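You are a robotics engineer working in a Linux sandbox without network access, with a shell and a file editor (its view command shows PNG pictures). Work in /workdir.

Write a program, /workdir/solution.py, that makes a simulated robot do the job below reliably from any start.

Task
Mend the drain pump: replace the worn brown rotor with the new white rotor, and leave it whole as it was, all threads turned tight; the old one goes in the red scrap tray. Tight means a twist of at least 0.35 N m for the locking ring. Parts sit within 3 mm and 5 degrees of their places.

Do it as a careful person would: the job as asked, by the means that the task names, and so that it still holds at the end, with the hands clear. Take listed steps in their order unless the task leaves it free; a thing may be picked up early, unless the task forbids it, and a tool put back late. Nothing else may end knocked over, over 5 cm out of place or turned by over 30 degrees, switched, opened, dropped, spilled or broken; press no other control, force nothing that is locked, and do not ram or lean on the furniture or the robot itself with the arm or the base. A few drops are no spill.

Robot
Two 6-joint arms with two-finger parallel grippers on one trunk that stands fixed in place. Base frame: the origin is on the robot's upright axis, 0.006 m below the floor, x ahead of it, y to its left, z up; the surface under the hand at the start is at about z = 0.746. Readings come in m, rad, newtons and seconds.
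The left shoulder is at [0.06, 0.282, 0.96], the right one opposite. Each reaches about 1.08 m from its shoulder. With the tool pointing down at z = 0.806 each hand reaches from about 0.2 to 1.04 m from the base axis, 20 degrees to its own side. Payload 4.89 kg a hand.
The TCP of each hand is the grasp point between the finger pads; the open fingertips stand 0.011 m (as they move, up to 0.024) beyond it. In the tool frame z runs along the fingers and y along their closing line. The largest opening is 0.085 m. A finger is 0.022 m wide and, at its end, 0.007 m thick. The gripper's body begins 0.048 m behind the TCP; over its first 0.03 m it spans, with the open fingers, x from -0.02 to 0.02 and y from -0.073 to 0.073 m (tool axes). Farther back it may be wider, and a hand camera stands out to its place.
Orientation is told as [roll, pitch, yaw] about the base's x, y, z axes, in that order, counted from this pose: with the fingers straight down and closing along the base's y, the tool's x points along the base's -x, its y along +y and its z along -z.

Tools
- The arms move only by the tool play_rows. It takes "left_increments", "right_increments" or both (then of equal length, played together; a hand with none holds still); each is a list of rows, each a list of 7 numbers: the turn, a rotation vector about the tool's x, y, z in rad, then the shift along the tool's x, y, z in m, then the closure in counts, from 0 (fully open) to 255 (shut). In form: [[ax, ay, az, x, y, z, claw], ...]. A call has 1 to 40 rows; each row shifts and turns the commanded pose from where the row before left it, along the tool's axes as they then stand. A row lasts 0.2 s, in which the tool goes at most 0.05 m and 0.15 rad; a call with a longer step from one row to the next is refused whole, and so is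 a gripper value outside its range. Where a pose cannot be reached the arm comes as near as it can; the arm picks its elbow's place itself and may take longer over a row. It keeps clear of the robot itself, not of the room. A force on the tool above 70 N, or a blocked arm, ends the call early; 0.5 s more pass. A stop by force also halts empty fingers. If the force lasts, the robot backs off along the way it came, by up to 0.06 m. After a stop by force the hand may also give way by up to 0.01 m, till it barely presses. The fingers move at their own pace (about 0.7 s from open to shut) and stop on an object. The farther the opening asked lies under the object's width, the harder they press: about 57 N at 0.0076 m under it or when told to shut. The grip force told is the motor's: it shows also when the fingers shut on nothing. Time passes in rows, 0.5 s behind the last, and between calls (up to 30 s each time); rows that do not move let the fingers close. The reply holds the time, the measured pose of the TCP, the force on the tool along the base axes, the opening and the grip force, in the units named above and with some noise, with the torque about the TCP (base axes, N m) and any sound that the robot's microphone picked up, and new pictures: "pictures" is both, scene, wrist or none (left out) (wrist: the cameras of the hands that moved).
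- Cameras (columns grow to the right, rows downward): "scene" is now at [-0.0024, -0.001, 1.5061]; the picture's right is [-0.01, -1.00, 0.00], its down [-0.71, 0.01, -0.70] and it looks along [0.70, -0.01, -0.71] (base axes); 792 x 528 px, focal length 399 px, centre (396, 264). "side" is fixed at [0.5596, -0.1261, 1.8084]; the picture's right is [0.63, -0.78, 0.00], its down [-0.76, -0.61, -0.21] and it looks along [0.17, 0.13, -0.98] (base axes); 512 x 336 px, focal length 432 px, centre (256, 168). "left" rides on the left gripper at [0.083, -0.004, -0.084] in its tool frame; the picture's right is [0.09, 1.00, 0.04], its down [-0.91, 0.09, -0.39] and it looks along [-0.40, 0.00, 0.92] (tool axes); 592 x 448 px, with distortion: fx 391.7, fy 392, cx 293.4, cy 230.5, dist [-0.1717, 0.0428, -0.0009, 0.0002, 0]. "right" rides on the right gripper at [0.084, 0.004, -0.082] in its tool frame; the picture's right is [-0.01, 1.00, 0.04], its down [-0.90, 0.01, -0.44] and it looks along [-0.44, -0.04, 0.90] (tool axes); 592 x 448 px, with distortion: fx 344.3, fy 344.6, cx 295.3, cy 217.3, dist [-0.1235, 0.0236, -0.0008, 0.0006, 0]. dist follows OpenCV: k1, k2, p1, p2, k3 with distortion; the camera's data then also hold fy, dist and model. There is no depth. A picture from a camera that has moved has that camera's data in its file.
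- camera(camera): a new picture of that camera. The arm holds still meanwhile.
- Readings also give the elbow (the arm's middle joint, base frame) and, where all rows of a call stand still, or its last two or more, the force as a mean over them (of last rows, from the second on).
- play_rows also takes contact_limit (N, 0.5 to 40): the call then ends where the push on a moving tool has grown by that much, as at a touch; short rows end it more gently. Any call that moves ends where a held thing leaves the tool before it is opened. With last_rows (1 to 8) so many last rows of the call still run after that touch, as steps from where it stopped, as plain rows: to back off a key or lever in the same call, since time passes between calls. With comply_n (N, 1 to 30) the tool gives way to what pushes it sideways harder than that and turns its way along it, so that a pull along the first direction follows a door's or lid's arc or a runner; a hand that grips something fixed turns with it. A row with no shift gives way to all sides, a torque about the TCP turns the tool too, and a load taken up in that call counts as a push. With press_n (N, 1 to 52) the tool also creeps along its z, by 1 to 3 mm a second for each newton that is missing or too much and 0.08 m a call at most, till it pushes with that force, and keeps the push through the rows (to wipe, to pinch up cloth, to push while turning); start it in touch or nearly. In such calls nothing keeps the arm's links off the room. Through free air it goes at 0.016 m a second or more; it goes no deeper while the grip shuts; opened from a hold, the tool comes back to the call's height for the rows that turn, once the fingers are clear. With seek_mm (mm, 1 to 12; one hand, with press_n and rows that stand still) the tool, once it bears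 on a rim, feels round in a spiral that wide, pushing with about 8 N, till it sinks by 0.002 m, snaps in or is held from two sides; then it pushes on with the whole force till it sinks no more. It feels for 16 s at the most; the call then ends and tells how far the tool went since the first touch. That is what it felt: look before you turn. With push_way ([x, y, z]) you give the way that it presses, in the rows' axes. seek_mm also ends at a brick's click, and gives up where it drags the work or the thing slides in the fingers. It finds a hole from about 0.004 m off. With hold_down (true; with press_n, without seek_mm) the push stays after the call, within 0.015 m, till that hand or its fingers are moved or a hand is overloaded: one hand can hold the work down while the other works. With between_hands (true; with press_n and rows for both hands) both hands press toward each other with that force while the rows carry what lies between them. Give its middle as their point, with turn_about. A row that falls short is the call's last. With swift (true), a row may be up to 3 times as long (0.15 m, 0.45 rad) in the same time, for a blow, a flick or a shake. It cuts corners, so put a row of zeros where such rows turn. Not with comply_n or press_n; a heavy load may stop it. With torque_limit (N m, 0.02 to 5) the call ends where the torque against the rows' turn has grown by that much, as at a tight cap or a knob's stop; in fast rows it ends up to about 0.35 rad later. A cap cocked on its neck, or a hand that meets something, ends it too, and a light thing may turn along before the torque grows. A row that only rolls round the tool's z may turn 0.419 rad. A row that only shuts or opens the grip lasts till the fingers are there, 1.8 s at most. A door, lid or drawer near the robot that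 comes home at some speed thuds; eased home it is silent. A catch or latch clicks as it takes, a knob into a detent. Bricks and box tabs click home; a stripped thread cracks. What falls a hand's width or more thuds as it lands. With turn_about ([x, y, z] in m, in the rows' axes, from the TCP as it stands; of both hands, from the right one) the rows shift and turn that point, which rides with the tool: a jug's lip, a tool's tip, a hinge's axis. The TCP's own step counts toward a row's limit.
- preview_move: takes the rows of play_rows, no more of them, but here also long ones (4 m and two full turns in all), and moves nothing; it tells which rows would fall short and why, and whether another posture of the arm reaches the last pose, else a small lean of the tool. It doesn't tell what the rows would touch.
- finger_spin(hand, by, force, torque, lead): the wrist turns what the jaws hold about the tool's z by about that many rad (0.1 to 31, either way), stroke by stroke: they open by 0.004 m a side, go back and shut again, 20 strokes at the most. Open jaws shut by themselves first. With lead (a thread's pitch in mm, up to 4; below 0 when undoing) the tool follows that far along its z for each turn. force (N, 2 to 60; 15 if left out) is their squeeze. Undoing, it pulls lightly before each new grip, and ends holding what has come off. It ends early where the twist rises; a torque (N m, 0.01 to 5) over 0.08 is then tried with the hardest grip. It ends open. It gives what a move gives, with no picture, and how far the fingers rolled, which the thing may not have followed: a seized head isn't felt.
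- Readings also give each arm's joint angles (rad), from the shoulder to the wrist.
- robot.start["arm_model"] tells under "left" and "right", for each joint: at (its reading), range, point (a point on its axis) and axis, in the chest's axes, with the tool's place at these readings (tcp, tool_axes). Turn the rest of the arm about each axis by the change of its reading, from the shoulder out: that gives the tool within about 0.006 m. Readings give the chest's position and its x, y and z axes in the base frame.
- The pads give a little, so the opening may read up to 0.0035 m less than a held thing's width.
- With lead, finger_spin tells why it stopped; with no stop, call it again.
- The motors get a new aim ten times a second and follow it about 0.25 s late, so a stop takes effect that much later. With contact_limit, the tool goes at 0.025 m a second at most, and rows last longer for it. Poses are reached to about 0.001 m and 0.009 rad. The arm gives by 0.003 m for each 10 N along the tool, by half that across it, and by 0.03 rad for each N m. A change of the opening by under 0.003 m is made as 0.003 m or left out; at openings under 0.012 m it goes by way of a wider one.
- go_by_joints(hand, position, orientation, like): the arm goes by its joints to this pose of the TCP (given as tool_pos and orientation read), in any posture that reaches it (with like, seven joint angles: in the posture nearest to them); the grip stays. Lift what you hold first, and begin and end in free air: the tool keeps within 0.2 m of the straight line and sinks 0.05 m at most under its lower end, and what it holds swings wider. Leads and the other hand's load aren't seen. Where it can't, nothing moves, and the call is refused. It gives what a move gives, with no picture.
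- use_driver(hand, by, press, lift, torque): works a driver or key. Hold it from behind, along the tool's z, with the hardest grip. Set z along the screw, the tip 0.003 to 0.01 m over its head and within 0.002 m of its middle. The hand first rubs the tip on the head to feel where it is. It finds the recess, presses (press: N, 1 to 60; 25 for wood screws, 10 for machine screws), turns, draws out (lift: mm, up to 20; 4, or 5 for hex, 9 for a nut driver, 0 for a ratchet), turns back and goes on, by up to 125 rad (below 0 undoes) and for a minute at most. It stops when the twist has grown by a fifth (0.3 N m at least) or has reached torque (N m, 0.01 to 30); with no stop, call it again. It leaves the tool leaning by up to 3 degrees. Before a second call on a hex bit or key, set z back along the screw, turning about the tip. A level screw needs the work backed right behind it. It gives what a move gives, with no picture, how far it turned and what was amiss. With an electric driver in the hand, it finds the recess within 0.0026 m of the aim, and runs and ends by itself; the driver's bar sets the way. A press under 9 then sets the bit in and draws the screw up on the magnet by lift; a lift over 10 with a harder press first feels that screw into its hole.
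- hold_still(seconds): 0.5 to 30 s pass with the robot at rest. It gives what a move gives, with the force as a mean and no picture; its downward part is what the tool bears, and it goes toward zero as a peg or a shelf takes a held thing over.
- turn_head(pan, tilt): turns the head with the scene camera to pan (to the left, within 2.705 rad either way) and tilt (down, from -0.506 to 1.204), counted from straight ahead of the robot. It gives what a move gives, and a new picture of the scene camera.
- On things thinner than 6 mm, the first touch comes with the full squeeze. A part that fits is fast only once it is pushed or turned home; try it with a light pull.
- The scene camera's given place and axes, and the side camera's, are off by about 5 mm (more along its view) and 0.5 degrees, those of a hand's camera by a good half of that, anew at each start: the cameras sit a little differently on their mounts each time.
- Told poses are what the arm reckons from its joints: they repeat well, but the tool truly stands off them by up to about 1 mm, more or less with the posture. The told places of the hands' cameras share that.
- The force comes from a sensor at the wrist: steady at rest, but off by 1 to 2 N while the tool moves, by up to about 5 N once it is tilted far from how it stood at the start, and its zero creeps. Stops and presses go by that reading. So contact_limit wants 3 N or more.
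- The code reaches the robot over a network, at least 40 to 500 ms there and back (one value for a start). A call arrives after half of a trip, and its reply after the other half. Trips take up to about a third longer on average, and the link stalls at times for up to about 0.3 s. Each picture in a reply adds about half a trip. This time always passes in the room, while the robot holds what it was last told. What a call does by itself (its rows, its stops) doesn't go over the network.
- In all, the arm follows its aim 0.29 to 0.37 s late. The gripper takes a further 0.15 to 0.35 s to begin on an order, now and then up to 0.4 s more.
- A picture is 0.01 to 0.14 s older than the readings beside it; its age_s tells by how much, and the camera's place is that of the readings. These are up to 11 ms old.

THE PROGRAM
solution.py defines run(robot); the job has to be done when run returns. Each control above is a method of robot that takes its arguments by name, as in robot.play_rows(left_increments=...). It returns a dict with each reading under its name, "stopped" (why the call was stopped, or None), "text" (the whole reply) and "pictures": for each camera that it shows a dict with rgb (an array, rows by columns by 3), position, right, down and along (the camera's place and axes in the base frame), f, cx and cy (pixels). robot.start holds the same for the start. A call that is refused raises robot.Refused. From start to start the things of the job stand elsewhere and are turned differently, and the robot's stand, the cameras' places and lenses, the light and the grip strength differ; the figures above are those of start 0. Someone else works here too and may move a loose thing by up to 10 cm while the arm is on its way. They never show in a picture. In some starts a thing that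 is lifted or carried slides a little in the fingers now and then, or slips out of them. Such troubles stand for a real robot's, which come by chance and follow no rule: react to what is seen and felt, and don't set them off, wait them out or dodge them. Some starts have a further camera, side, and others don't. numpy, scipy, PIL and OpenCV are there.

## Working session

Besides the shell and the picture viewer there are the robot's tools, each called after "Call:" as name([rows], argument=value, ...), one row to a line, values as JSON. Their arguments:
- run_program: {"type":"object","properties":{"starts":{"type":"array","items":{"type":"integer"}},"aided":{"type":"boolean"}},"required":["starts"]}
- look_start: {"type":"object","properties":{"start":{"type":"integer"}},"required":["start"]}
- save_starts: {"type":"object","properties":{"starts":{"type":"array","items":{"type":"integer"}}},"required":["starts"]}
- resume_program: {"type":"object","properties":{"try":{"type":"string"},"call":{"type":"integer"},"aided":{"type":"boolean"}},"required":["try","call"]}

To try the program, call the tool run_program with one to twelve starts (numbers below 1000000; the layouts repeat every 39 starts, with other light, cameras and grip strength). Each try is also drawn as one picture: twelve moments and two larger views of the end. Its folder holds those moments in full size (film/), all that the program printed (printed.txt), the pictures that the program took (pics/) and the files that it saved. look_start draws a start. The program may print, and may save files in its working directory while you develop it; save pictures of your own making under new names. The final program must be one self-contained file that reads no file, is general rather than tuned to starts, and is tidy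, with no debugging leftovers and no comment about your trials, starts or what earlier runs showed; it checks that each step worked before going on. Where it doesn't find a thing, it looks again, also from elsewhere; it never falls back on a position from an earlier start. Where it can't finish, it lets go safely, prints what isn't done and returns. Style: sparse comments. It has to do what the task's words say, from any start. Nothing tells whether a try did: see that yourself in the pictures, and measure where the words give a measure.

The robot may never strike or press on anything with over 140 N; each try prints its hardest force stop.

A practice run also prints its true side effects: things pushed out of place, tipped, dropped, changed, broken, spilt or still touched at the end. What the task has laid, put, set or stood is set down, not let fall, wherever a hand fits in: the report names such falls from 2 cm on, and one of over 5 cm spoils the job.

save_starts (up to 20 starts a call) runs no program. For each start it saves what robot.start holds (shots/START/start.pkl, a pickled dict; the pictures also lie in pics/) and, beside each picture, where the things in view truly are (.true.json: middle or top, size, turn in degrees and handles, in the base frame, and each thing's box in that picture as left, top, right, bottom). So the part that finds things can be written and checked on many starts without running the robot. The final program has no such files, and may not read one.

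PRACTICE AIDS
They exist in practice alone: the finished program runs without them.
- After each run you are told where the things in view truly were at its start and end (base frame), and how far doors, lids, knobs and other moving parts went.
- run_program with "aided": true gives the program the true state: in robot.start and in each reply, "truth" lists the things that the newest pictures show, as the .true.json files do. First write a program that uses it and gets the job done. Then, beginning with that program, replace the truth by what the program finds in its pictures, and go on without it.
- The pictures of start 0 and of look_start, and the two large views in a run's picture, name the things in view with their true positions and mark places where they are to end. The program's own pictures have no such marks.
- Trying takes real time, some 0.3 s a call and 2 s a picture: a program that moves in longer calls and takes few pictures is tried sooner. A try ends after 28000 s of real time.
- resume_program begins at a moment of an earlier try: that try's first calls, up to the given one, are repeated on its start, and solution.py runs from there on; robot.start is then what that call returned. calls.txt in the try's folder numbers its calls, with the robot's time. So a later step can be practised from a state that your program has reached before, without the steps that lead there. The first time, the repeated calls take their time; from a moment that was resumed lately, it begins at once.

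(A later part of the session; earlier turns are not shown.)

```bash
cd /workdir && cat src/a_vision.py src/b_find.py
```

```text
"""Replace the rotor of the drain pump.

One arm does the job. Ring, cover and rotors are bodies of revolution; they are found by
fitting their outlines to the hand camera's pictures, and they are seated by touch.
"""
from contextlib import suppress
from dataclasses import dataclass, replace
from itertools import islice
from operator import itemgetter

import cv2
import numpy as np
from scipy.spatial.transform import Rotation

UP = np.array([0.0, 0.0, 1.0])
POINTING_DOWN = np.diag([-1.0, 1.0, -1.0])
FULL_OPENING = 0.085
SHUT = 255
ROUGH_TABLE_HEIGHT = 0.746
TRAY_SIZE = np.array([0.114, 0.134, 0.028])

# Shapes as stacked tubes (inner radius, outer radius, bottom, top). These and the lengths
# below are in the kit's own unit, about a millimetre, which is measured on the spot.
SHAPES = {
    "ring": np.array([[25.6, 29.15, 0, 11], [19, 29.15, 11, 17.15]]),
    "cover": np.array([[17, 20, 0, 6.1], [10.3, 25, 6.1, 8.9], [10.3, 18.4, 8.9, 14.3],
                       [10.3, 13.65, 14.3, 44.5]]),
    "new rotor": np.array([[0, 9.25, 0, 28.4], [0, 16.8, 28.4, 30.8], [0, 5, 30.8, 42], [0, 7, 42, 57]]),
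    "housing": np.array([[10.5, 17.6, -41, -18.4], [10.5, 25.1, -18.4, -13], [20.4, 25.1, -13, 6.1]]),
}
SHAPES["old rotor"] = SHAPES["new rotor"]
# Heights count from the foot of the seated cover.
SEATS = {"housing": 0.0, "ring": -2.0, "cover": 0.0, "old rotor": -39.2, "new rotor": -39.2}
BOARD_TOP, TABLE_TOP = -70.8, -83.0
# Spans along the board, across it and upward.
FIXTURES = {
    "board": ((-233, 233), (-71, 152), (-100, BOARD_TOP)),
    "cradle": ((-46, 46), (-42, 80), (-100, -49)),
    "coil": ((-29, 29), (28, 67), (-100, -34)),
    "outlet": ((0, 54), (-9, 9), (-25, -5)),
    "holder": ((124, 168), (-26, 18), (-100, -51)),
}
# Grips from the top and from the foot: the part's width there, and how far the fingers may go.
GRIPS = {"ring": ((58, 2.5), (58, 14.7)), "cover": ((26, 20), (50, 16)),
         "old rotor": ((14, 46.5), (19, 22)), "new rotor": ((14, 46.5), (19, 22))}
# How high over its seat a part is clear of the pump, becomes a close fit, and may be let go.
ENTRIES = {"ring": (59, 13, 8), "cover": (31, 7, 4.2), "new rotor": (59, 29, 4)}
PITCH, THREAD_LENGTH = 0.002, 6.0
TWIST_NEEDED, TWIST_AIM = 0.35, 0.6
# The push that keeps the loose work board from turning with the ring.
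HOLD_DOWN = 14
CLEAR_MATCH, FAIR_MATCH = 0.5, 0.35


def unit(v):
    return np.asarray(v, float) / np.linalg.norm(v, axis=-1, keepdims=True)


def turn(vector):
    return Rotation.from_rotvec(vector).as_matrix()


def turn_vector(matrix):
    return Rotation.from_matrix(matrix).as_rotvec()


def wrap(angle):
    return (angle + np.pi) % (2 * np.pi) - np.pi


def angle_between(a, b):
    return np.arccos(np.clip(a @ b, -1, 1))


def across(axis):
    first = unit(np.cross([0, 1, 0] if abs(axis[2]) > 0.7 else UP, axis))
    return first, np.cross(axis, first)


def finger_length(width):
    """How far the fingertips stand beyond the TCP at this opening."""
    return np.sqrt(0.0575 ** 2 - (width / 2 - 0.0055) ** 2) - 0.033


@dataclass(frozen=True, eq=False)
class Part:
    name: str
    foot: np.ndarray
    axis: np.ndarray
    scale: float

    @property
    def tubes(self):
        return SHAPES[self.name] * self.scale

    @property
    def length(self):
        return self.tubes[-1, 3]

    @property
    def radius(self):
        return self.tubes[:, 1].max()

    @property
    def middle(self):
        return self.foot + self.axis * self.length / 2

    @property
    def tilt(self):
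        return angle_between(self.axis, UP)

    @property
    def lowest(self):
        ends = self.tubes[:, 2:] * self.axis[2] - self.tubes[:, 1:2] * np.sin(self.tilt)
        return self.foot[2] + ends.min()

    def at(self, height):
        return self.foot + self.axis * height * self.scale

    def shifted(self, shift):
        return replace(self, foot=self.foot + shift)

    def posed(self, middle, axis):
        return replace(self, foot=middle - axis * self.length / 2, axis=axis)

    def moved(self, position, axes):
        return replace(self, foot=position + axes @ self.foot, axis=axes @ self.axis)

    def seen_from(self, position, axes):
        return self.moved(-axes.T @ position, axes.T)

    def cylindrical(self, points):
        offset = points - self.foot
        z = offset @ self.axis
        return np.sqrt(np.maximum(np.einsum("...i,...i", offset, offset) - z ** 2, 0)), z

    def distance(self, points):
        r, z = self.cylindrical(points)
        _, outer, bottom, top = self.tubes.T[:, :, None]
        beyond = np.array([r - outer, np.maximum(bottom - z, z - top)])
        return (np.linalg.norm(np.maximum(beyond, 0), axis=0) + np.minimum(beyond.max(0), 0)).min(0)

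    def contains(self, points, margin=0.0):
        r, z = self.cylindrical(points)
        inside = np.zeros(z.shape, bool)
        for inner, outer, bottom, top in self.tubes:
            inside |= ((r >= inner - margin) & (r < outer + margin)
                       & (z > bottom - margin) & (z < top + margin))
        return inside

    def outline(self, eye, spacing):
        """Points on the rims and on the flanks as seen from eye, with their tangents."""
        offset = eye - self.foot
        offset = offset - (offset @ self.axis) * self.axis + 1e-9
        front = unit(offset)
        side = np.cross(self.axis, front)
        points, tangents = [], []
        rims = [(r, z, wall) for tube in self.tubes for wall, r in enumerate(tube[:2]) if r
                for z in tube[2:]]
        for r, z, _ in (rim for rim in rims if rims.count(rim) == 1):
            t = np.linspace(0, 2 * np.pi, int(2 * np.pi * r / spacing), endpoint=False)[:, None]
            points.append(z * self.axis + r * (np.cos(t) * front + np.sin(t) * side))
            tangents.append(np.cos(t) * side - np.sin(t) * front)
        for _, r, bottom, top in self.tubes:
            near = r / np.linalg.norm(offset)
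            z = np.arange(bottom + spacing / 2, top, spacing)[:, None]
            for sign in (-1, 1) if near < 0.9 else ():
                points.append(z * self.axis + r * (near * front + sign * np.sqrt(1 - near ** 2) * side))
                tangents.append(np.tile(self.axis, (len(z), 1)))
        return self.foot + np.vstack(points), np.vstack(tangents)


class View:
    """A picture with its camera. hand is the tool's (position, axes, opening), if it rides on one."""

    def __init__(self, picture, hand=None, mount=None, cast=None):
        self.rgb = cv2.GaussianBlur(np.asarray(picture["rgb"], np.float32), (0, 0), 0.7)
        self.focal = np.array([picture["f"], picture.get("fy", picture["f"])], float)
        self.centre = np.array([picture["cx"], picture["cy"]]) - 0.5
        self.dist = np.array(picture.get("dist", np.zeros(5)), float)
        self.told_eye = np.array(picture["position"], float)
        self.told_axes = np.array([picture[k] for k in ("right", "down", "along")], float).T
        self.eye, self.axes, self.hand = self.told_eye, self.told_axes, hand
        self.clear = np.ones(self.rgb.shape[:2], np.float32)
        if hand:
            self.remount(np.r_[self.mount_offset(), 0, 0, 0] if mount is None else mount)
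            self.mask_fingers()
        logs = np.log(self.rgb + 6)
        self.tint = np.dstack([logs[..., 0] - logs[..., 1], logs[..., 2] - logs[..., 1],
                               np.log(self.rgb.mean(2) + 6)])
        self.cast = self.colour_cast() if cast is None else cast
        self.tint[..., :2] -= self.cast
        tone = np.sqrt((self.rgb + 6) / (self.rgb.mean() + 6))
        self.slopes = [cv2.Scharr(tone, cv2.CV_32F, *order) / 32 for order in ((1, 0), (0, 1))]
        self.grain = max(np.median(np.linalg.norm(self.slopes[0], axis=2)), 0.003)

    def remount(self, mount):
        """Correct the camera's place by a shift and a turn about the TCP, in the tool's axes."""
        position, axes, _ = self.hand
        twist = turn(axes @ mount[3:])
        self.mount = mount
        self.eye = position + twist @ (self.told_eye + axes @ mount[:3] - position)
        self.axes = twist @ self.told_axes

    def squash(self, ratio):
        """See things as narrowed by this ratio along the fingers' closing line."""
        position, axes, _ = self.hand
        narrowing = axes @ np.diag([1, ratio, 1]) @ axes.T
        self.eye = position + np.linalg.solve(narrowing, self.eye - position)
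        self.axes = narrowing @ self.axes

    def mount_offset(self):
        """How far the camera sits off its told place, judged by the edges of the finger pads."""
        position, axes, width = self.hand
        tip, half = finger_length(width), width / 2
        # Each mark is a point on an edge and the way to its lighter side.
        marks = np.array([mark for t in np.linspace(0, 1, 12) for mark in (
            (0.011, half + 0.0013, tip - 0.005 - 0.028 * t, 0, 1, 0),
            (0.011, half + 0.0066, tip - 0.012 - 0.021 * t, 0, -1, 0),
            (-0.011, half, tip - 0.005 - 0.028 * t, -1, -0.5, 0),
            (0.016 * t - 0.008, half, tip, 0, -1, 1))])
        points, ways = np.hsplit(np.vstack([marks, marks * [1, -1, 1, 1, -1, 1]]), 2)
        grey, offset = self.rgb.mean(2), np.zeros(3)
        for step, aside in ((0.001, 0.001), (0.0001, 0.0003)):
            offsets = offset + step * (np.indices((23, 23, 23)).reshape(3, -1).T - 11)
            light, dark = (sample(grey, self.project(position + (side - offsets[:, None]) @ axes.T))
                           for side in (points + aside * ways, points - aside * ways))
            offset = offsets[np.minimum((light - dark) / (light + dark + 1), 0.3).mean(1).argmax()]
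        return offset

    def colour_cast(self):
        """The tint of what ought to be grey: the finger pads, or else most of the room."""
        if not self.hand:
            return np.median(self.tint[..., :2], axis=(0, 1))
        position, axes, width = self.hand
        pads = np.array([(x, sign * width / 2, finger_length(width) - z) for sign in (-1, 1)
                         for x in (-0.006, 0, 0.006, 0.011) for z in np.arange(0.008, 0.036, 0.002)])
        return np.median(sample(self.tint, self.project(position + pads @ axes.T))[:, :2], axis=0)

    def mask_fingers(self):
        position, axes, width = self.hand
        tip, half = finger_length(width), width / 2
        blocks = [(0.012, half - 0.0005, half + 0.009, tip - 0.04, tip + 0.001),
                  (0.014, half + 0.005, half + 0.018, tip - 0.045, tip - 0.005),
                  (0.02, half - 0.002, 0.078, -0.07, tip - 0.038),
                  (0.03, -0.01, 0.078, -0.07, -0.048)]
        for sign in (-1, 1):
            for x, y0, y1, z0, z1 in blocks:
                corners = np.array([(a, sign * b, c) for a in (-x, x) for b in (y0, y1) for c in (z0, z1)])
                pixels = self.project(position + corners @ axes.T).round().astype(np.int32)
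                cv2.fillConvexPoly(self.clear, cv2.convexHull(pixels), 0)

    def project(self, points):
        seen = (points - self.eye) @ self.axes
        depth = np.maximum(seen[..., 2], 0.01)
        x, y = np.clip(seen[..., 0] / depth, -2, 2), np.clip(seen[..., 1] / depth, -2, 2)
        k1, k2, p1, p2, k3 = self.dist
        rr = np.minimum(x * x + y * y, 2.5)
        radial = 1 + rr * (k1 + rr * (k2 + rr * k3))
        bent = np.stack([x * radial + 2 * p1 * x * y + p2 * (rr + 2 * x * x),
                         y * radial + 2 * p2 * x * y + p1 * (rr + 2 * y * y)], -1)
        return bent * self.focal + self.centre

    def on_level(self, pixels, height):
        flat = ((np.asarray(pixels, float) - self.centre) / self.focal).reshape(-1, 1, 2)
        flat = cv2.undistortPointsIter(flat, np.eye(3), self.dist, None, None, (3, 30, 1e-9))[:, 0]
        rays = np.c_[flat, np.ones(len(flat))] @ self.axes.T
        points = self.eye + rays * (height - self.eye[2]) / np.minimum(rays[:, 2:], -1e-3)
        return points.reshape(np.shape(pixels)[:-1] + (3,))

    def pixel_size(self, point):
        return np.linalg.norm(point - self.eye) / self.focal[0]

    def hidden(self, points, parts):
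        steps = np.r_[np.geomspace(0.0006, 0.008, 9), np.arange(0.01, 0.085, 0.002)]
        way = points[:, None] + unit(self.eye - points)[:, None] * steps[:, None]
        behind = sample(self.clear, self.project(points)) < 0.99
        for part in parts:
            behind |= part.contains(way, -0.0001).any(1)
        return behind

    def edges(self, part, others=(), spacing=4.0, creases=True):
        """The visible points of the part's outline, and their normals in the picture."""
        points, tangents = part.outline(self.eye, spacing * self.pixel_size(part.middle))
        shown = ~self.hidden(points, [part, *others])
        if not creases:
            rays = unit(points - self.eye)
            aside = 0.0004 * unit(np.cross(rays, tangents) + 1e-12)
            behind = rays[:, None] * np.array([0.001, 0.002, 0.004, 0.007, 0.011, 0.016, 0.022])[:, None]
            shown &= ~np.all([part.contains(side[:, None] + behind).any(1)
                              for side in (points + aside, points - aside)], axis=0)
        points, tangents = points[shown], tangents[shown]
        along = unit(self.project(points + 1e-4 * tangents) - self.project(points) + 1e-12)
        return points, along[:, ::-1] * [1, -1]

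    def contrast(self, pixels, normals):
        """How strong an edge with this normal is at these pixels, in multiples of the grain."""
        dx, dy = (sample(slope, pixels) for slope in self.slopes)
        nx, ny = normals[..., :1], normals[..., 1:]
        over = np.linalg.norm(dx * nx + dy * ny, axis=-1)
        along = np.linalg.norm(dy * nx - dx * ny, axis=-1)
        return np.maximum(over - along, 0) / self.grain

    def nearest_edges(self, points, normals, reach):
        """For each outline point: where its edge lies in the picture, and how sure that is."""
        pixels = self.project(points)
        steps = np.arange(-reach - 1, reach + 1.1, 0.5)
        strength = self.contrast(pixels[:, None] + normals[:, None] * steps[:, None], normals[:, None])
        before, here, after = strength[:, :-4], strength[:, 2:-2], strength[:, 4:]
        peak = (here > before) & (here > after) & (here >= strength[:, 1:-3]) & (here >= strength[:, 3:-1])
        sure = peak * here ** 2 / (here ** 2 + 25)
        best = np.arange(len(points)), (sure * np.exp(-(steps[2:-2] / reach) ** 2)).argmax(1)
        bend = np.maximum(2 * here[best] - before[best] - after[best], 1e-6)
        offset = steps[2:-2][best[1]] + np.clip((after[best] - before[best]) / bend / 2, -0.5, 0.5)
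        return pixels + normals * offset[:, None], sure[best]


def sample(image, pixels):
    flat = np.asarray(pixels, np.float32).reshape(-1, 2)
    padded = np.zeros((len(flat) // 256 + 1, 256, 2), np.float32)
    padded.reshape(-1, 2)[:len(flat)] = flat
    values = cv2.remap(image, padded, None, cv2.INTER_LINEAR)
    return values.reshape((-1,) + image.shape[2:])[:len(flat)].reshape(pixels.shape[:-1] + image.shape[2:])
< truncated lines 324-329 >
... shifts and turns are the ways in which each part may move, each as long as its likely size.
    With calibrate, the kit's unit and the camera's place on its mount are fitted as well.
    """
    ways = np.array([[*s, 0, 0, 0] for s in shifts] + [[0, 0, 0, *t] for t in turns], float)
    mount = views[0].mount
    values = np.zeros(len(parts) * len(ways) + 7 * calibrate)

    def posed(values):
        grow = 1 + 0.05 * values[-1] if calibrate else 1.0
        for view in views if calibrate else ():
            view.remount(mount + values[-7:-1] * np.repeat([0.00005, 0.006], 3))
        moved = []
        for part, own in zip(parts, values[:len(parts) * len(ways)].reshape(len(parts), -1) @ ways):
            matrix = grow * turn(own[3:])
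            foot = part.middle + own[:3] + matrix @ (part.foot - part.middle)
            moved.append((Part(part.name, foot, unit(matrix @ part.axis), part.scale * grow), matrix))
        return moved

    def misses(values, matches):
        moved = posed(values)
        return np.concatenate([
            ((view.project(moved[i][0].foot + own @ moved[i][1].T) - found) * normals).sum(1)
            for view, i, own, normals, found, _ in matches])

    for reach in reaches:
        moved, matches = posed(values), []
        for view in views:
            for i, (part, matrix) in enumerate(moved):
                points, normals = view.edges(part, [p for p, _ in moved if p is not part] + list(others))
                own = (points - part.foot) @ np.linalg.inv(matrix).T
                matches.append((view, i, own, normals, *view.nearest_edges(points, normals, reach)))
        sure = np.concatenate([match[-1] for match in matches])
        miss = misses(values, matches)
        slopes = np.array([misses(values + d, matches) - miss for d in 1e-3 * np.eye(len(values))]) / 1e-3
        step = np.zeros(len(values))
        for _ in range(5):
            weighted = slopes * sure / (1 + ((miss + step @ slopes) * 3 / reach) ** 2) / reach ** 2
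            step = -np.linalg.solve(weighted @ slopes.T + np.eye(len(values)), weighted @ miss + values)
        values = values + step
    return [part for part, _ in posed(values)]


def edge_score(part, views, others=()):
    """The share of the part's visible outline that the pictures bear out."""
    scores = []
    for view in views:
        points, normals = view.edges(part, others, creases=False)
        found, sure = view.nearest_edges(points, normals, 1.5)
        scores.extend(sure * np.exp(-((found - view.project(points)) ** 2).sum(1) / 2))
    return sum(scores) / max(len(scores), 25 * len(views))


def ramp(value, low, high):
    return np.clip((value - low) / (high - low), 0, 1).astype(np.float32)


def blueness(view):
    red, blue = view.tint[..., 0], view.tint[..., 1]
    return ramp(blue, 0.17, 0.33) * ramp(blue - red, 0.4, 0.65) * view.clear


def redness(view):
    red, blue = view.tint[..., 0], view.tint[..., 1]
    return ramp(red + 0.4 * blue, 0.4, 0.55) * view.clear


def woodness(view):
    red, blue = view.tint[..., 0], view.tint[..., 1]
    return ramp(red, -0.02, 0.1) * ramp(red - blue, 0.2, 0.4) * view.clear


def brownness(view):
    """Brown is the tint of the wood, but darker."""
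    wood, light = woodness(view) * (1 - redness(view)), view.tint[..., 2]
    usual = np.percentile(light[wood > 0.5], 70) if wood.mean() > 0.05 else light.max()
    return wood * ramp(light - usual, -0.2, -0.4)


class Palette:
    """The tints (log red/green, log blue/green, log brightness) of things in the present light."""

    def __init__(self):
        self.tints = {}

    def learn(self, name, views, points):
        seen = [sample(view.tint, pixels)[sample(view.clear, pixels) > 0.99]
                for view, own in zip(views, points) for pixels in [view.project(own)]]
        self.tints[name] = np.median(np.vstack(seen), axis=0)

    def likeness(self, name, view):
        if name == "ring":
            return blueness(view)
        if name == "old rotor":
            return woodness(view) * (1 - redness(view))
        own = self.tints[name]
        rivals = [tint[:2] for other, tint in self.tints.items()
                  if other != name and {name, other} != {"cover", "new rotor"}]
        rivals += [own[:2] + [0.7, 0.15], own[:2] + [-0.4, 0.5]]
        if name != "table":
            rivals.append((self.tints["table"][:2] + self.tints["wood"][:2]) / 2)
        like = view.clear * ramp(view.tint[..., 2] - own[2], -1.05, -0.75)
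        for rival in rivals:
            way = rival - own[:2]
            like = np.minimum(like, ramp((view.tint[..., :2] - own[:2]) @ way / (way @ way), 0.7, 0.35))
        return like

    def darkness(self, view):
        return ramp(view.tint[..., 2] - self.tints["table"][2], -0.3, -0.65)


def square(middle, first, second, cell, count):
    steps = np.arange(-count, count + 1) * cell
    return middle + steps[None, :, None] * first + steps[:, None, None] * second


def level_square(middle, cell, count):
    return square(middle, *np.eye(3)[:2], cell, count)


def surface(part, view, grid):
    """Along the sight lines through grid: the first point hit, and where it is coloured or black."""
    way = grid[..., None, :] + unit(grid - view.eye)[..., None, :] * np.arange(-0.036, 0.036, 0.0015)[:, None]
    inside = part.contains(way)
    points = np.take_along_axis(way, inside.argmax(-1)[..., None, None], -2)[..., 0, :]
    magnet = ((points - part.foot) @ part.axis < part.tubes[0, 3]) & ("rotor" in part.name)
    return points, inside.any(-1) & ~magnet, inside.any(-1) & magnet


def shown_surface(part, view, others):
    grid = square(part.middle, *across(unit(part.middle - view.eye)), 0.002, 19)
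    points, coloured, _ = surface(part, view, grid)
    return points[coloured][~view.hidden(points[coloured], others)]


def align(part, views, colours):
    """Slide the part's silhouette onto the patch of its colour. Gives the overlap and the part."""
    cell, count, slack = 0.002, 20, 10
    weights, total, overlaps = 1e-3 * np.eye(3), 1e-3 * part.middle, []
    for view, (like, dark) in zip(views, colours):
        grid = square(part.middle, *across(unit(part.middle - view.eye)), cell, count + slack)
        _, coloured, black = surface(part, view, grid[slack:-slack, slack:-slack])
        coloured, black, pixels = coloured.astype(np.float32), black.astype(np.float32), view.project(grid)
        near = cv2.dilate(coloured, np.ones((9, 9))) - coloured
        within, spilt, black_seen = (cv2.matchTemplate(sample(image, pixels), mask, cv2.TM_CCORR)
                                     for image, mask in ((like, coloured), (like, near), (dark, black)))
        overlap = (within + black_seen) / (coloured.sum() + black.sum() + spilt)
        row, column = np.unravel_index(overlap.argmax(), overlap.shape)
        ray = unit(grid[row + count, column + count] - view.eye)
        aside = np.eye(3) - np.outer(ray, ray)
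        weights, total = weights + aside, total + aside @ view.eye
        overlaps.append(overlap.max())
    return np.mean(overlaps), part.shifted(np.linalg.solve(weights, total) - part.middle)


def patches(views, likes, middle, span, heights, size):
    """Places about middle where all views show a lone patch of this size, the clearest first."""
    cell = 0.004
    grids = np.array([level_square(np.r_[middle[:2], z], cell, int(span / cell)) for z in heights])
    strength = np.ones(grids.shape[:-1])
    for view, like in zip(views, likes):
        for level, seen in zip(strength, sample(like, view.project(grids))):
            fine, wide = (cv2.GaussianBlur(seen, (0, 0), spread * size / cell) for spread in (0.35, 0.8))
            np.minimum(level, fine - 1.3 * wide, out=level)
    places = []
    while strength.max() > 0.06 and len(places) < 8:
        places.append(grids[np.unravel_index(strength.argmax(), strength.shape)])
        strength[np.linalg.norm((grids - places[-1])[..., :2], axis=-1) < size] = 0
    return places


def resting_tilts(name):
    """The tilts at which the part lies still on a level top."""
    return np.radians({"ring": (0, 90, 180), "cover": (0, 110, 180)}.get(name, (0, 76, 180)))


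def leaning_axes(tilts, step):
    return [np.array([np.sin(tilt) * np.cos(a), np.sin(tilt) * np.sin(a), np.cos(tilt)])
            for tilt in tilts
            for a in np.linspace(0, 2 * np.pi, int(2 * np.pi * np.sin(tilt) / step) + 1, endpoint=False)]


def match_score(part, views, palette, others):
    colour = np.concatenate([
        sample(palette.likeness(part.name, view), view.project(shown_surface(part, view, others)))
        for view in views])
    return edge_score(part, views, others) * min(colour.sum() / max(len(colour), 10) / 0.7, 1)


def refine(part, views, palette, others):
    """The score and the fitted part. A part that looks level is taken to be level."""
    free, = fit([part], views, 0.005 * np.eye(3), 0.15 * np.array(across(part.axis)), others)
    results = [(match_score(free, views, palette, others), free)]
    if free.tilt < 0.12:
        level, = fit([free.posed(free.middle, UP)], views, 0.005 * np.eye(3), (), others, reaches=(3, 2, 1.5))
        results.append((match_score(level, views, palette, others) + 0.025, level))
    return max(results, key=itemgetter(0))


def best_match(groups, judge):
    """Judge the guesses, group by group, till one is clearly right. Gives its score and part."""
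    best = 0, None
    for group in groups:
        best = max([best, *map(judge, group)], key=itemgetter(0))
        if best[0] > CLEAR_MATCH:
            break
    return best


def sweep(part, views, others, span, rise=0):
    """Shift the part by up to so many millimetres, to where its outline meets the most edges."""
    shifts = 0.001 * np.mgrid[-span:span + 1, -span:span + 1, -rise:rise + 1].reshape(3, -1).T
    votes = np.zeros(len(shifts))
    for view in views:
        for point, normal in zip(*view.edges(part, others, 9, creases=False)):
            votes += np.minimum(view.contrast(view.project(point + shifts), normal), 6)
    return part.shifted(shifts[votes.argmax()])


def guesses_by_colour(model, place, views, colours):
    """Groups of poses in which a part at this place would fill its patch of colour."""
    for axes in (leaning_axes(resting_tilts(model.name), 0.35), leaning_axes(np.radians([22, 48, 125, 158]), 0.45)):
        tries = [align(model.posed(place, axis), views, colours) for axis in axes]
        tries.sort(key=itemgetter(0), reverse=True)
        yield [align(part, views, colours)[1] for overlap, part in tries[:4] if overlap > 0.25]
        if tries[0][0] < 0.2:
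            return


@dataclass(frozen=True, eq=False)
class Box:
    middle: np.ndarray
    axes: np.ndarray
    half: np.ndarray

    def covers(self, points, margin=0.0):
        return (np.abs((points - self.middle) @ self.axes) < self.half + margin)[..., :2].all(-1)

    def walls(self):
        return [Box(self.middle + sign * self.axes[:, i] * (self.half[i] - 0.003), self.axes,
                    np.where(np.arange(3) == i, 0.003, self.half)) for i in (0, 1) for sign in (-1, 1)]

    def distance(self, points):
        beyond = np.abs((points - self.middle) @ self.axes) - self.half
        return np.linalg.norm(np.maximum(beyond, 0), axis=-1) + np.minimum(beyond.max(-1), 0)


def tray_in(view, middle, foot):
    """The red tray as a box, if the view shows most of it."""
    cell, count, own = 0.003, 130, 31
    grid = level_square(np.r_[middle[:2], foot + 0.8 * TRAY_SIZE[2]], cell, count)
    seen = sample(2 * redness(view) - view.clear, view.project(grid))
    best, tray = 0.5, None
    for axes in turn(UP * np.radians(np.arange(0, 180, 3))[:, None]):
        box = Box(np.zeros(3), axes, TRAY_SIZE / 2)
        mask = box.covers(level_square(box.middle, cell, own)).astype(np.float32)
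        _, share, _, (column, row) = cv2.minMaxLoc(cv2.matchTemplate(seen, mask / mask.sum(), cv2.TM_CCORR))
        if share > best:
            best, tray = share, replace(box, middle=np.r_[grid[row + own, column + own, :2], foot + box.half[2]])
    return tray


class Bench:
    """What is known of the work place. Its origin is the foot of the seated cover."""

    def __init__(self, origin, scale, views):
        self.origin, self.scale = origin, scale
        self.parts, self.tray = {}, None
        self.axes = self.board_axes(views)

    def board_axes(self, views):
        low, high = np.array(FIXTURES["board"]).T[:, :2]
        grid = level_square(np.r_[(low + high) / 2, BOARD_TOP], 8, 34).reshape(-1, 3)
        inset = np.minimum(grid[:, :2] - low, high - grid[:, :2]).min(1)
        grid, sign = grid[np.abs(inset) < 30], np.sign(inset[np.abs(inset) < 30])
        choices = turn(UP * np.radians(np.arange(360))[:, None])
        points = self.origin + self.scale * np.einsum("aij,nj->ani", choices, grid)
        votes = sum(sample(woodness(view) - 0.5 * view.clear, view.project(points)) @ sign for view in views)
        return choices[votes.argmax()]

    def point(self, *local):
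        return self.origin + self.axes @ local * self.scale

    def height(self, level):
        return self.origin[2] + level * self.scale

    def seat(self, name):
        return Part(name, self.point(0, 0, SEATS[name]), UP, self.scale)

    def on_pump(self, part):
        return np.linalg.norm((part.middle - self.origin)[:2]) < 0.04 and part.middle[2] > self.height(-25)

    def proud(self, part):
        """How high the part stands over its seat; endless if it is askew or elsewhere."""
        return part.foot[2] - self.seat(part.name).foot[2] if self.on_pump(part) and part.tilt < 0.06 else np.inf

    def centre_on(self, part):
        """The board is loose: follow the pump to where this part of it was seen."""
        shift = (part.foot - self.origin) * [1, 1, 0]
        for name, other in self.parts.items():
            if name != part.name and self.on_pump(other):
                self.parts[name] = other.shifted((part.middle - other.middle) * [1, 1, 0])
        self.origin = self.origin + shift

    def solids(self, without=None):
        return [part for part in (self.seat("housing"), *self.parts.values()) if part.name != without]

    def boxes(self):
        boxes = [Box(self.point(*np.mean(spans, 1)), self.axes, np.ptp(spans, axis=1) * self.scale / 2)
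                 for spans in FIXTURES.values()]
        return boxes + (self.tray.walls() if self.tray else [])

    def distance(self, points, without=None):
        """From each point to the nearest thing. A slope behind the board stands for the leaflet."""
        over = points[:, 2] - self.height(TABLE_TOP)
        behind = (points - self.origin) @ self.axes[:, 1] - 0.175
        gaps = [over, 0.9 * (0.35 * np.minimum(over, 0.35) - behind)]
        return np.min(gaps + [thing.distance(points) for thing in self.boxes() + self.solids(without)], axis=0)
```

```bash
cd /workdir && cat src/c_arm.py && sed -n 1,300p src/d_job.py
```

```text
class Hitch(Exception):
    """Something did not go as planned."""


class Arm:
    """A pose is a pair: the TCP's position, and the tool's axes as the columns of a matrix."""

    def __init__(self, robot, side):
        self.robot, self.side = robot, side
        self.claw, self.held_width = 0, None
        self.read(robot.start)
        model = robot.start["arm_model"][side]
        joints = np.array(model["point"]) + robot.start["chest position"]
        sideways, pointing = np.array(model["axis"][1]), self.axes[:, 2]
        self.shoulder = joints[0]
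        self.hand_length = (self.position - joints[5]) @ pointing
        wrist = self.position - self.hand_length * pointing
        self.wrist_length = np.linalg.norm(wrist - joints[5])
        self.wrist_aside = (wrist - self.shoulder) @ sideways
        self.length = np.linalg.norm(np.cross(joints[[3, 4]] - joints[[1, 3]], sideways), axis=1).sum()
        self.roll_limit = model["range"][6][1] - 0.25
        picture = robot.start["pictures"].get(side) or robot.camera(camera=side)["pictures"][side]
        view = View(picture, (*self.pose, self.width))
        self.mount, self.cast = view.mount, view.cast
        self.eye, self.gaze = (view.eye - self.position) @ self.axes, view.axes[:, 2] @ self.axes

    @property
    def pose(self):
        return self.position, self.axes

    def read(self, reply):
        own = {key[len(self.side) + 1:]: value for key, value in reply.items() if key.startswith(self.side)}
        self.position = np.array(own["tool_pos"])
        self.axes = Rotation.from_euler("xyz", own["orientation"]).as_matrix() @ POINTING_DOWN
        self.width = own["width"]
        self.force = np.array(own.get("mean force", own["ft_force"]))
        self.torque = np.array(own["ft_torque"])

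    def wrist(self, position, pointing):
        """The three wrist joints' places, from the hand inward, and the axis of the elbow."""
        outer = position - self.hand_length * pointing
        x, y, _ = outer - self.shoulder
        heading = np.arctan2(y, x) - np.arcsin(np.clip(self.wrist_aside / np.hypot(x, y), -1, 1))
        sideways = np.array([-np.sin(heading), np.cos(heading), 0])
        middle = outer - self.wrist_length * unit(np.cross(pointing, sideways))
        return np.array([outer, middle, middle - self.wrist_aside * sideways]), sideways

    def axes_for(self, position, pointing, roll):
        joints, _ = self.wrist(position, pointing)
        x = turn(pointing * roll) @ unit(joints[1] - joints[0])
        return np.array([x, np.cross(pointing, x), pointing]).T

    def roll(self, position, axes):
        unrolled = self.axes_for(position, axes[:, 2], 0)
        return np.arctan2(axes[:, 0] @ unrolled[:, 1], axes[:, 0] @ unrolled[:, 0])

    def spare_reach(self, position, pointing):
        joints, sideways = self.wrist(position, pointing)
        stretch = np.linalg.norm(joints[2] - self.shoulder)
        ahead = (np.array([joints[2], position]) - self.shoulder) @ np.cross(sideways, UP)
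        return min(self.length - stretch, stretch - 0.17, *(ahead - [0.08, 0.15]), 0.82 - abs(pointing @ sideways))

    def reaches(self, position, axes, spare=0.01):
        return (self.spare_reach(position, axes[:, 2]) > spare
                and abs(self.roll(position, axes)) < self.roll_limit + 0.1)

    def path(self, start, goal, pace=0.035):
        """Poses on a straight line, eased at both ends, with the wrist kept inside its range."""
        rolls = self.roll(*start), self.roll(*goal)

        def between(share):
            position = start[0] + share * (goal[0] - start[0])
            pointing = unit(start[1][:, 2] + share * (goal[1][:, 2] - start[1][:, 2]))
            return position, self.axes_for(position, pointing, rolls[0] + share * (rolls[1] - rolls[0]))

        rough = [between(share)[1] for share in np.linspace(0, 1, 7)]
        swing = 6 * max(np.linalg.norm(turn_vector(a.T @ b)) for a, b in zip(rough, rough[1:]))
        count = int(1.5 * max(np.linalg.norm(goal[0] - start[0]) / pace, swing / 0.135)) + 1
        return [between(t * t * (3 - 2 * t)) for t in np.arange(1, count + 1) / count]

    def play(self, steps, **options):
        """Play rows of (turn, shift). Tells why they were stopped, if they were."""
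        steps = np.diff(np.cumsum(steps, axis=0).round(4), axis=0, prepend=0)
        for first in range(0, len(steps), 40):
            rows = [[*map(float, step), self.claw] for step in steps[first:first + 40]]
            reply = self.robot.play_rows(**{self.side + "_increments": rows}, **options)
            self.read(reply)
            if self.held_width and self.width < 0.6 * self.held_width:
                self.held_width = None
                raise Hitch("the part slipped out of the fingers")
            if reply["stopped"]:
                return reply["stopped"]
            if "out of reach" in reply["text"]:
                raise Hitch("the arm fell short of its aim")
        return None

    def follow(self, poses, **options):
        steps = [np.r_[turn_vector(axes.T @ next_axes), axes.T @ (next_position - position)]
                 for (position, axes), (next_position, next_axes) in zip([self.pose, *poses], poses)]
        stop = self.play(steps + [np.zeros(6)], **options)
        if stop:
            raise Hitch(stop)

    def move(self, pose, pace=0.035, **options):
        self.follow(self.path(self.pose, pose, pace), **options)

    def trim(self, pose):
        """Take out what is left of the error. The arm's aim moves by whole millimetres."""
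        for _ in range(3):
            shift, twist = pose[0] - self.position, turn_vector(pose[1] @ self.axes.T)
            shift, twist = shift * (np.abs(shift) > 0.00065), twist * (np.abs(twist) > 0.0065)
            if not (shift.any() or twist.any()):
                return
            self.move((self.position + shift, turn(twist) @ self.axes), 0.005)

    def slide(self, shift, pace, **options):
        count = int(np.linalg.norm(shift) / pace) + 1
        return self.play([np.r_[0, 0, 0, self.axes.T @ shift / count]] * count, **options)

    def feel(self, shift, pace=0.0012):
        """Go gently by shift. Tells whether something was touched."""
        return bool(self.slide(shift, pace, contact_limit=4))

    def press(self, force):
        self.play([np.zeros(6)] * 5, press_n=force, push_way=(-UP @ self.axes).tolist())

    def tap_in(self, height):
        """Tap about, a millimetre at a time, till the hand sinks below this height."""
        offsets = sorted(np.mgrid[-2:3, -2:3, :1].reshape(3, -1).T, key=np.linalg.norm)[:13]
        for step in 0.001 * np.diff(offsets, axis=0, prepend=0):
            if step.any():
                self.slide(0.002 * UP, 0.003)
                self.slide(step, 0.003)
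            self.press(6)
            sunk = self.position[2] < height
            self.press(1)
            if sunk:
                return True
        return False

    def spin(self, angle, pace, pitch=0.0, **options):
        count = int(abs(angle) / pace) + 1
        return self.play([np.array([0, 0, 1, 0, 0, pitch / (2 * np.pi)]) * angle / count] * count, **options)

    def rest(self, rows=3):
        self.play([np.zeros(6)] * rows)

    def open(self, width=FULL_OPENING):
        self.held_width = None
        claw = int(np.clip(SHUT * (1 - width / FULL_OPENING), 0, SHUT))
        if claw != self.claw:
            self.claw = claw
            self.rest(1)

    def shut(self, width):
        self.claw = SHUT
        self.rest(1)
        if self.width > width + 0.004:
            self.rest()
        if abs(self.width - width) > 0.004:
            found = self.width
            self.open(max(width, found) + 0.02)
            raise Hitch(f"the fingers closed on {found:.3f} m instead of {width:.3f} m")
        self.held_width = self.width

    def picture(self):
        picture = self.robot.camera(camera=self.side)["pictures"][self.side]
        return View(picture, (*self.pose, self.width), self.mount, self.cast)

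    def balls(self, pose, width):
        """The hand, its camera and the wrist as balls: their middles and radii."""
        tip, half = finger_length(width), width / 2
        finger = [(x, half + 0.0035, tip - z, 0.0038) for x in (-0.008, 0, 0.008) for z in (0.003, 0.009)]
        finger += [(x, half + 0.0075, tip - z, 0.0075) for x in (-0.005, 0.005) for z in (0.014, 0.024, 0.034)]
        finger += [(0, half + 0.016, tip - 0.05, 0.018), (0, half / 2 + 0.032, -0.062, 0.023)]
        own = np.array([(x, sign * y, z, r) for x, y, z, r in finger for sign in (-1, 1)]
                       + [(0, y, -0.1, 0.04) for y in (-0.025, 0.025)]
                       + [(0, 0, -0.068, 0.02), (0, 0, -0.17, 0.045), (*self.eye, 0.035)])
        joints, _ = self.wrist(pose[0], pose[1][:, 2])
        return np.vstack([pose[0] + own[:, :3] @ pose[1].T, joints]), np.r_[own[:, 3], [0.07] * 3]

    def stow(self):
        position = self.shoulder * [1, 1.05, 1] + [0.34, 0, 0.15]
        self.move((position, self.axes_for(position, -UP, 0)))


@dataclass(frozen=True, eq=False)
class Grasp:
    pose: tuple
    width: float
    opening: float
    slant: float

    def backed(self, distance):
        return self.pose[0] - distance * self.pose[1][:, 2], self.pose[1]


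def raised(pose, rise):
    return pose[0] + rise * UP, pose[1]


class Worker:
    """Looks for parts, takes them and sets them down, keeping clear of what is on the bench."""

    def __init__(self, arm, bench):
        self.arm, self.bench = arm, bench
        self.palette = Palette()
        self.held, self.views = None, []

    def room(self, pose, width, held=None, without=None):
        middles, radii = self.arm.balls(pose, width)
        if held:
            rims = held.moved(*pose).outline(pose[0] + 1, 0.012)[0]
            middles, radii = np.vstack([middles, rims]), np.r_[radii, np.zeros(len(rims))]
        return (self.bench.distance(middles, without) - radii).min()

    def waypoint(self, pose, height):
        position = np.r_[pose[0][:2], height]
        outward = (position - self.arm.shoulder) * [1, 1, 0]
        step = unit(outward) * (0.01 if np.linalg.norm(outward) < 0.45 else -0.01)
        for _ in range(25):
            if self.arm.spare_reach(position, pose[1][:, 2]) > 0.008:
                break
            position = position + step
        return position, self.arm.axes_for(position, pose[1][:, 2], self.arm.roll(*pose))

    def travel(self, goal):
        arm = self.arm
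        pace = 0.025 if self.held else 0.04
        wanted = min(0.02, *(self.room(pose, arm.width, self.held) - 0.002 for pose in (arm.pose, goal)))
        top = max(arm.position[2], goal[0][2])
        least_spare = min(arm.spare_reach(arm.position, arm.axes[:, 2]) - 0.002, 0)
        best = -np.inf, None
        for rise in (None, 0.0, 0.03, 0.06, 0.1, 0.14, 0.2):
            vias = [] if rise is None else [self.waypoint(pose, top + rise) for pose in (arm.pose, goal)]
            stops = [arm.pose, *vias, goal]
            poses = [pose for leg in zip(stops, stops[1:]) for pose in arm.path(*leg, pace)]
            room = min(self.room(pose, arm.width, self.held)
                       if arm.spare_reach(pose[0], pose[1][:, 2]) > least_spare else -1 for pose in poses)
            best = max(best, (room, poses), key=itemgetter(0))
            if room >= wanted:
                break
        if best[0] < min(wanted, 0.005) - 0.004:
            raise Hitch("there is no clear way for the hand")
        arm.follow(best[1])

    def viewpoints(self, target, distance, roll, lean):
        """Poses from which the camera sees target, beginning with the one asked for."""
        arm = self.arm
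        outward = unit((target - arm.shoulder) * [1, 1, 0])
        choices = [(farther / 0.06 + more / 0.25 + abs(other) / 0.4, farther, more, other)
                   for farther in (0, 0.03, 0.06, 0.1, 0.15) for more in np.arange(0, 0.9, 0.1)
                   for other in (0, -0.4, 0.4, -0.8, 0.8, -1.3, 1.3, -1.9, 1.9)]
        for _, farther, more, other in sorted(choices):
            pointing = np.sin(lean + more) * outward - np.cos(lean + more) * UP
            axes = arm.axes_for(target, pointing, roll + other)
            position = target - axes @ (arm.eye + (distance + farther) * arm.gaze)
            if arm.reaches(position, axes) and self.room((position, axes), arm.width, self.held) > 0.015:
                sight = target - np.arange(0.05, distance, 0.01)[:, None] * (axes @ arm.gaze)
                if self.bench.distance(sight).min() > 0.004:
                    yield position, axes

    def look(self, target, distance=0.19, roll=0.0, lean=0.0, unlike=None):
        """A picture of target; with unlike, from another direction than that view's."""
        for pose in self.viewpoints(target, distance, roll, lean):
            if unlike is None or angle_between(pose[1] @ self.arm.gaze, unit(target - unlike.eye)) > 0.35:
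                self.travel(pose)
                return self.arm.picture()
        raise Hitch("the camera cannot get a view of the place")

    def overviews(self, near):
        """Views from high up that cover the bench, beginning near this place."""
        places = [self.bench.point(x, y, BOARD_TOP)
                  for x, y in ((0, -170), (170, 20), (-170, 20), (280, -200), (-280, -200),
                               (420, 50), (-420, 50), (0, -380))]
        places.sort(key=lambda place: np.linalg.norm(place - near))
        for roll in (0.0, 1.6, -1.6):
            for place in places if roll == 0 else places[:3]:
                if next(self.viewpoints(place, 0.36, roll, 0), None):
                    yield place, self.look(place, 0.36, roll)

    def close_views(self, place):
        first = self.look(place, roll=0.9)
        self.views = [first, self.look(place, roll=-0.3, unlike=first)]
        return self.views

    def guesses(self, name, place, expected):
        bench, views, model = self.bench, self.views, self.bench.seat(name)
        colours = [(self.palette.likeness(name, view), self.palette.darkness(view)) for view in views]
        if expected:
            yield [expected]
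            yield [sweep(expected, views, bench.solids(name), 14, 6), align(expected, views, colours)[1]]
        heights = np.arange(bench.height(TABLE_TOP) + 0.008, bench.height(50), 0.008)
        for patch in patches(views, [like for like, _ in colours], place, 0.13, heights, 2 * model.radius)[:3]:
            yield from guesses_by_colour(model, patch, views, colours)

    def examine(self, name, place, expected=None):
        """Look closely at a place from two sides. Gives the part, if it is there or nearby."""
        views, others = self.close_views(place), self.bench.solids(name)
        score, part = best_match(self.guesses(name, place, expected),
                                 lambda guess: refine(guess, views, self.palette, others))
        if score < FAIR_MATCH or part.lowest < self.bench.height(TABLE_TOP) - 0.006:
            return None
        return part

    def likely_places(self, name, view, middle):
        bench = self.bench
        colours = [(self.palette.likeness(name, view), self.palette.darkness(view))]
        model, rated = bench.seat(name), []
        for place in patches([view], [colours[0][0]], middle, 0.35, [bench.height(BOARD_TOP + 25)], 2 * model.radius):
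            if (place - bench.origin) @ bench.axes[:, 1] < 0.2:
                overlap, part = max((align(model.posed(place, axis), [view], colours)
                                     for axis in leaning_axes(resting_tilts(name), 0.6)), key=itemgetter(0))
                rated.append((overlap, part.middle))
        return [place for overlap, place in sorted(rated, key=lambda entry: -entry[0])[:3] if overlap > 0.35]

    def search(self, name, near):
        tried = []
        for middle, view in self.overviews(near):
            for place in self.likely_places(name, view, middle):
                fresh = sum(np.linalg.norm(place - other) < 0.03 for other in tried) < 2
                if fresh and next(self.viewpoints(place, 0.19, 0, 0), None):
                    tried.append(place)
                    part = self.examine(name, place)
                    if part:
                        return part
        raise Hitch(f"the {name} is nowhere to be seen")

    def locate(self, name):
        bench = self.bench
        self.arm.open()
        last = bench.parts.get(name)
        part = last and self.examine(name, last.middle, last)
        if not part:
            bench.parts.pop(name, None)
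            part = self.search(name, last.middle if last else self.arm.position)
        elif np.linalg.norm(part.middle - last.middle) > 0.05:
            bench.parts[name] = part
            part = self.examine(name, part.middle, part) or part
        bench.parts[name] = part
        return part

    def locate_tray(self):
        bench = self.bench
        foot = bench.height(BOARD_TOP)
        near = bench.tray.middle if bench.tray else self.arm.position
        tray = bench.tray and tray_in(self.look(near, 0.32), near, foot)
        views = self.overviews(near)
        while not tray:
            middle, view = next(views, (None, None))
            if view is None:
                raise Hitch("the scrap tray is nowhere to be seen")
            tray = tray_in(view, middle, foot)
        bench.tray = tray

    def free_spot(self):
        """A place on the bare table, near the pump and well away from everything."""
        bench, cell = self.bench, 0.005
        for middle, view in self.overviews(bench.point(0, -170, TABLE_TOP)):
            grid = level_square(np.r_[middle[:2], bench.height(TABLE_TOP)], cell, 60)
            bare = sample(cv2.medianBlur(self.palette.likeness("table", view), 5), view.project(grid)) > 0.3
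            room = cv2.distanceTransform(np.pad(bare, 1).astype(np.uint8), cv2.DIST_L2, 5)[1:-1, 1:-1] * cell
            for part in bench.parts.values():
                room = np.minimum(room, np.linalg.norm((grid - part.middle)[..., :2], axis=-1) - 0.05)
            cost = np.linalg.norm(grid - bench.origin, axis=-1) - 3 * np.minimum(room, 0.09)
            for spot in grid[room > 0.06][np.argsort(cost[room > 0.06])]:
                if all(self.arm.spare_reach(spot + rise * UP, -UP) > 0.05 for rise in (0.02, 0.15)):
                    return spot
        raise Hitch("there is no free place on the table")

    def grasps(self, part, greatest_slant):
        """Grasps that the arm reaches with room for the hand, the plainest first."""
        arm, choices = self.arm, []
        first, second = across(part.axis)
        for way, (width, limit) in zip((-1, 1), GRIPS[part.name]):
            width *= part.scale
            for around in np.radians(np.arange(0, 360, 15)):
                closing = np.cos(around) * first + np.sin(around) * second
                for lean in np.radians(np.arange(-80, 81, 8)) if abs(closing[2]) < 0.3 else ():
                    pointing = way * (np.cos(lean) * part.axis + np.sin(lean) * np.cross(closing, part.axis))
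                    slant, tilt = angle_between(pointing, -part.axis), angle_between(pointing, -UP)
                    if slant > greatest_slant or tilt > 1.0:
                        continue
                    corner = 0.009 * np.cos(lean) + 0.011 * abs(np.sin(lean))
                    position = part.at(limit) - way * corner * part.axis + (0.009 - finger_length(width)) * pointing
                    pose = position, np.array([np.cross(closing, pointing), closing, pointing]).T
                    cost = slant ** 2 + tilt ** 2 + 2 * abs(closing[2]) + 0.01 * abs(arm.roll(*pose))
                    choices += [(cost + extra, Grasp(pose, width, min(width + gap, FULL_OPENING), slant), margin)
                                for extra, gap, margin in ((0, 0.024, 0.001), (0.5, 0.012, 0.0), (3, 0.008, -0.002))]
        for _, grasp, margin in sorted(choices, key=lambda choice: choice[0]):
            poses = grasp.pose, grasp.backed(0.02), grasp.backed(0.045), raised(grasp.pose, 0.03)
            if all(arm.reaches(*pose) and self.room(pose, grasp.opening, without=part.name) > margin for pose in poses):
                yield grasp

    def placing(self, held, axes, width, goal, rise, slack=0.0):
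        """The pose, nearest to these axes, that puts the held part at goal, or at most slack above it."""
        now = axes @ held.axis
        hinge = np.cross(now, goal.axis)
        hinge = unit(hinge) if np.linalg.norm(hinge) > 1e-6 else axes[:, 1]
        righted = turn(hinge * angle_between(now, goal.axis)) @ axes
        for around in sorted(np.radians(np.arange(-180, 180, 15)), key=abs):
            turned = turn(goal.axis * around) @ righted
            pose = goal.foot - turned @ held.foot, turned
            if (angle_between(turned[:, 2], -UP) < 1.05 and abs(turned[2, 1]) < 0.3
                    and self.arm.reaches(*pose) and self.arm.reaches(*raised(pose, rise), spare=0.004)
                    and self.room(raised(pose, slack), width + 0.008, without=held.name) > -0.002):
                return pose
        return None

    def take(self, part, grasp):
        """Close the fingers on the part, if it is still where it was seen."""
        arm = self.arm
        self.travel(grasp.backed(0.045))
        self.confirm(part)
        arm.open(grasp.opening)
        arm.trim(grasp.backed(0.045))
        if arm.slide(0.045 * grasp.pose[1][:, 2], 0.005, contact_limit=5):
            raise Hitch(f"the fingers met something on the way to the {part.name}")
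        arm.trim(grasp.pose)
        self.confirm(part)
        arm.shut(grasp.width)
        self.hold(part)

    def hold(self, part):
        self.bench.parts.pop(part.name, None)
        self.held = part.seen_from(*self.arm.pose)

    def confirm(self, part):
        views, others = [self.arm.picture()], self.bench.solids(part.name)
        seen, = fit([part], views, 0.003 * np.eye(3), (), others)
        if (np.linalg.norm(seen.foot - part.foot) > 0.004
                or match_score(seen, views, self.palette, others) < 0.7 * FAIR_MATCH):
            raise Hitch(f"the {part.name} is no longer where it was")

    def check_hold(self):
        """See how the part sits in the fingers now."""
        arm, views = self.arm, [self.arm.picture()]
        x, y, z = arm.axes.T
        expected = self.held.moved(*arm.pose)
        if expected.name == "cover":
            views[0].squash(np.clip(0.01 + arm.width / 2 / expected.tubes[-1, 1], 0.9, 1))
        pads = arm.position + z * (finger_length(arm.width) - 0.007)
        shifts, turns = [0.003 * x, 0.0007 * y, 0.003 * z], [0.01 * x, 0.1 * y]
        slides = [0.003 * n * z for n in range(-3, 4)] + [0.003 * n * x for n in (-2, -1, 1, 2)]

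        def judge(guess):
            fitted, = fit(fit([guess], views, shifts, reaches=(6, 4)), views, shifts, turns)
            doubt = 0.5 * angle_between(fitted.axis, expected.axis)
            return max(match_score(fitted, views, self.palette, ()) - doubt, 0.01), fitted

        score, seen = best_match(([expected.shifted(-pads).moved(pads + slide, turn(swing * y))
                                   for swing in swings for slide in slides]
                                  for swings in ((0,), (-0.5, -0.33, -0.16, 0.16, 0.33, 0.5))), judge)
        if score < 0.7 * FAIR_MATCH:
            raise Hitch(f"the {seen.name} does not sit in the fingers as it should")
        self.held = seen.seen_from(*arm.pose)

    def lift(self):
        """Raise the held part straight up till it is clear of what it stood in."""
        arm, bench = self.arm, self.bench
        part = self.held.moved(*arm.pose)
        rise = 0.03
        if np.linalg.norm((part.middle - bench.origin)[:2]) < 0.04:
            rise = max(solid.foot[2] + solid.length for solid in bench.solids()) + 0.012 - part.lowest
        if arm.slide(max(rise, 0.01) * UP, 0.005, contact_limit=12):
            arm.rest()
            raise Hitch(f"the {part.name} did not come up freely")

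    def bring(self, goal, rise, slack=0.0):
        """Hold the part over goal. Gives the pose that would put it there."""
        arm = self.arm
        for approach in (self.travel, lambda pose: arm.move(pose, 0.01)):
            self.check_hold()
            pose = self.placing(self.held, arm.axes, arm.width, goal, rise, slack)
            if pose is None:
                raise Hitch(f"the {goal.name} cannot be put in place as it is held")
            approach(raised(pose, rise))
        return pose

    def let_go(self):
        arm = self.arm
        part = self.held.moved(*arm.pose)
        gap = next((gap for gap in (0.02, 0.013) if self.room(arm.pose, arm.width + gap) > -0.001), 0.008)
        arm.open(arm.width + gap)
```

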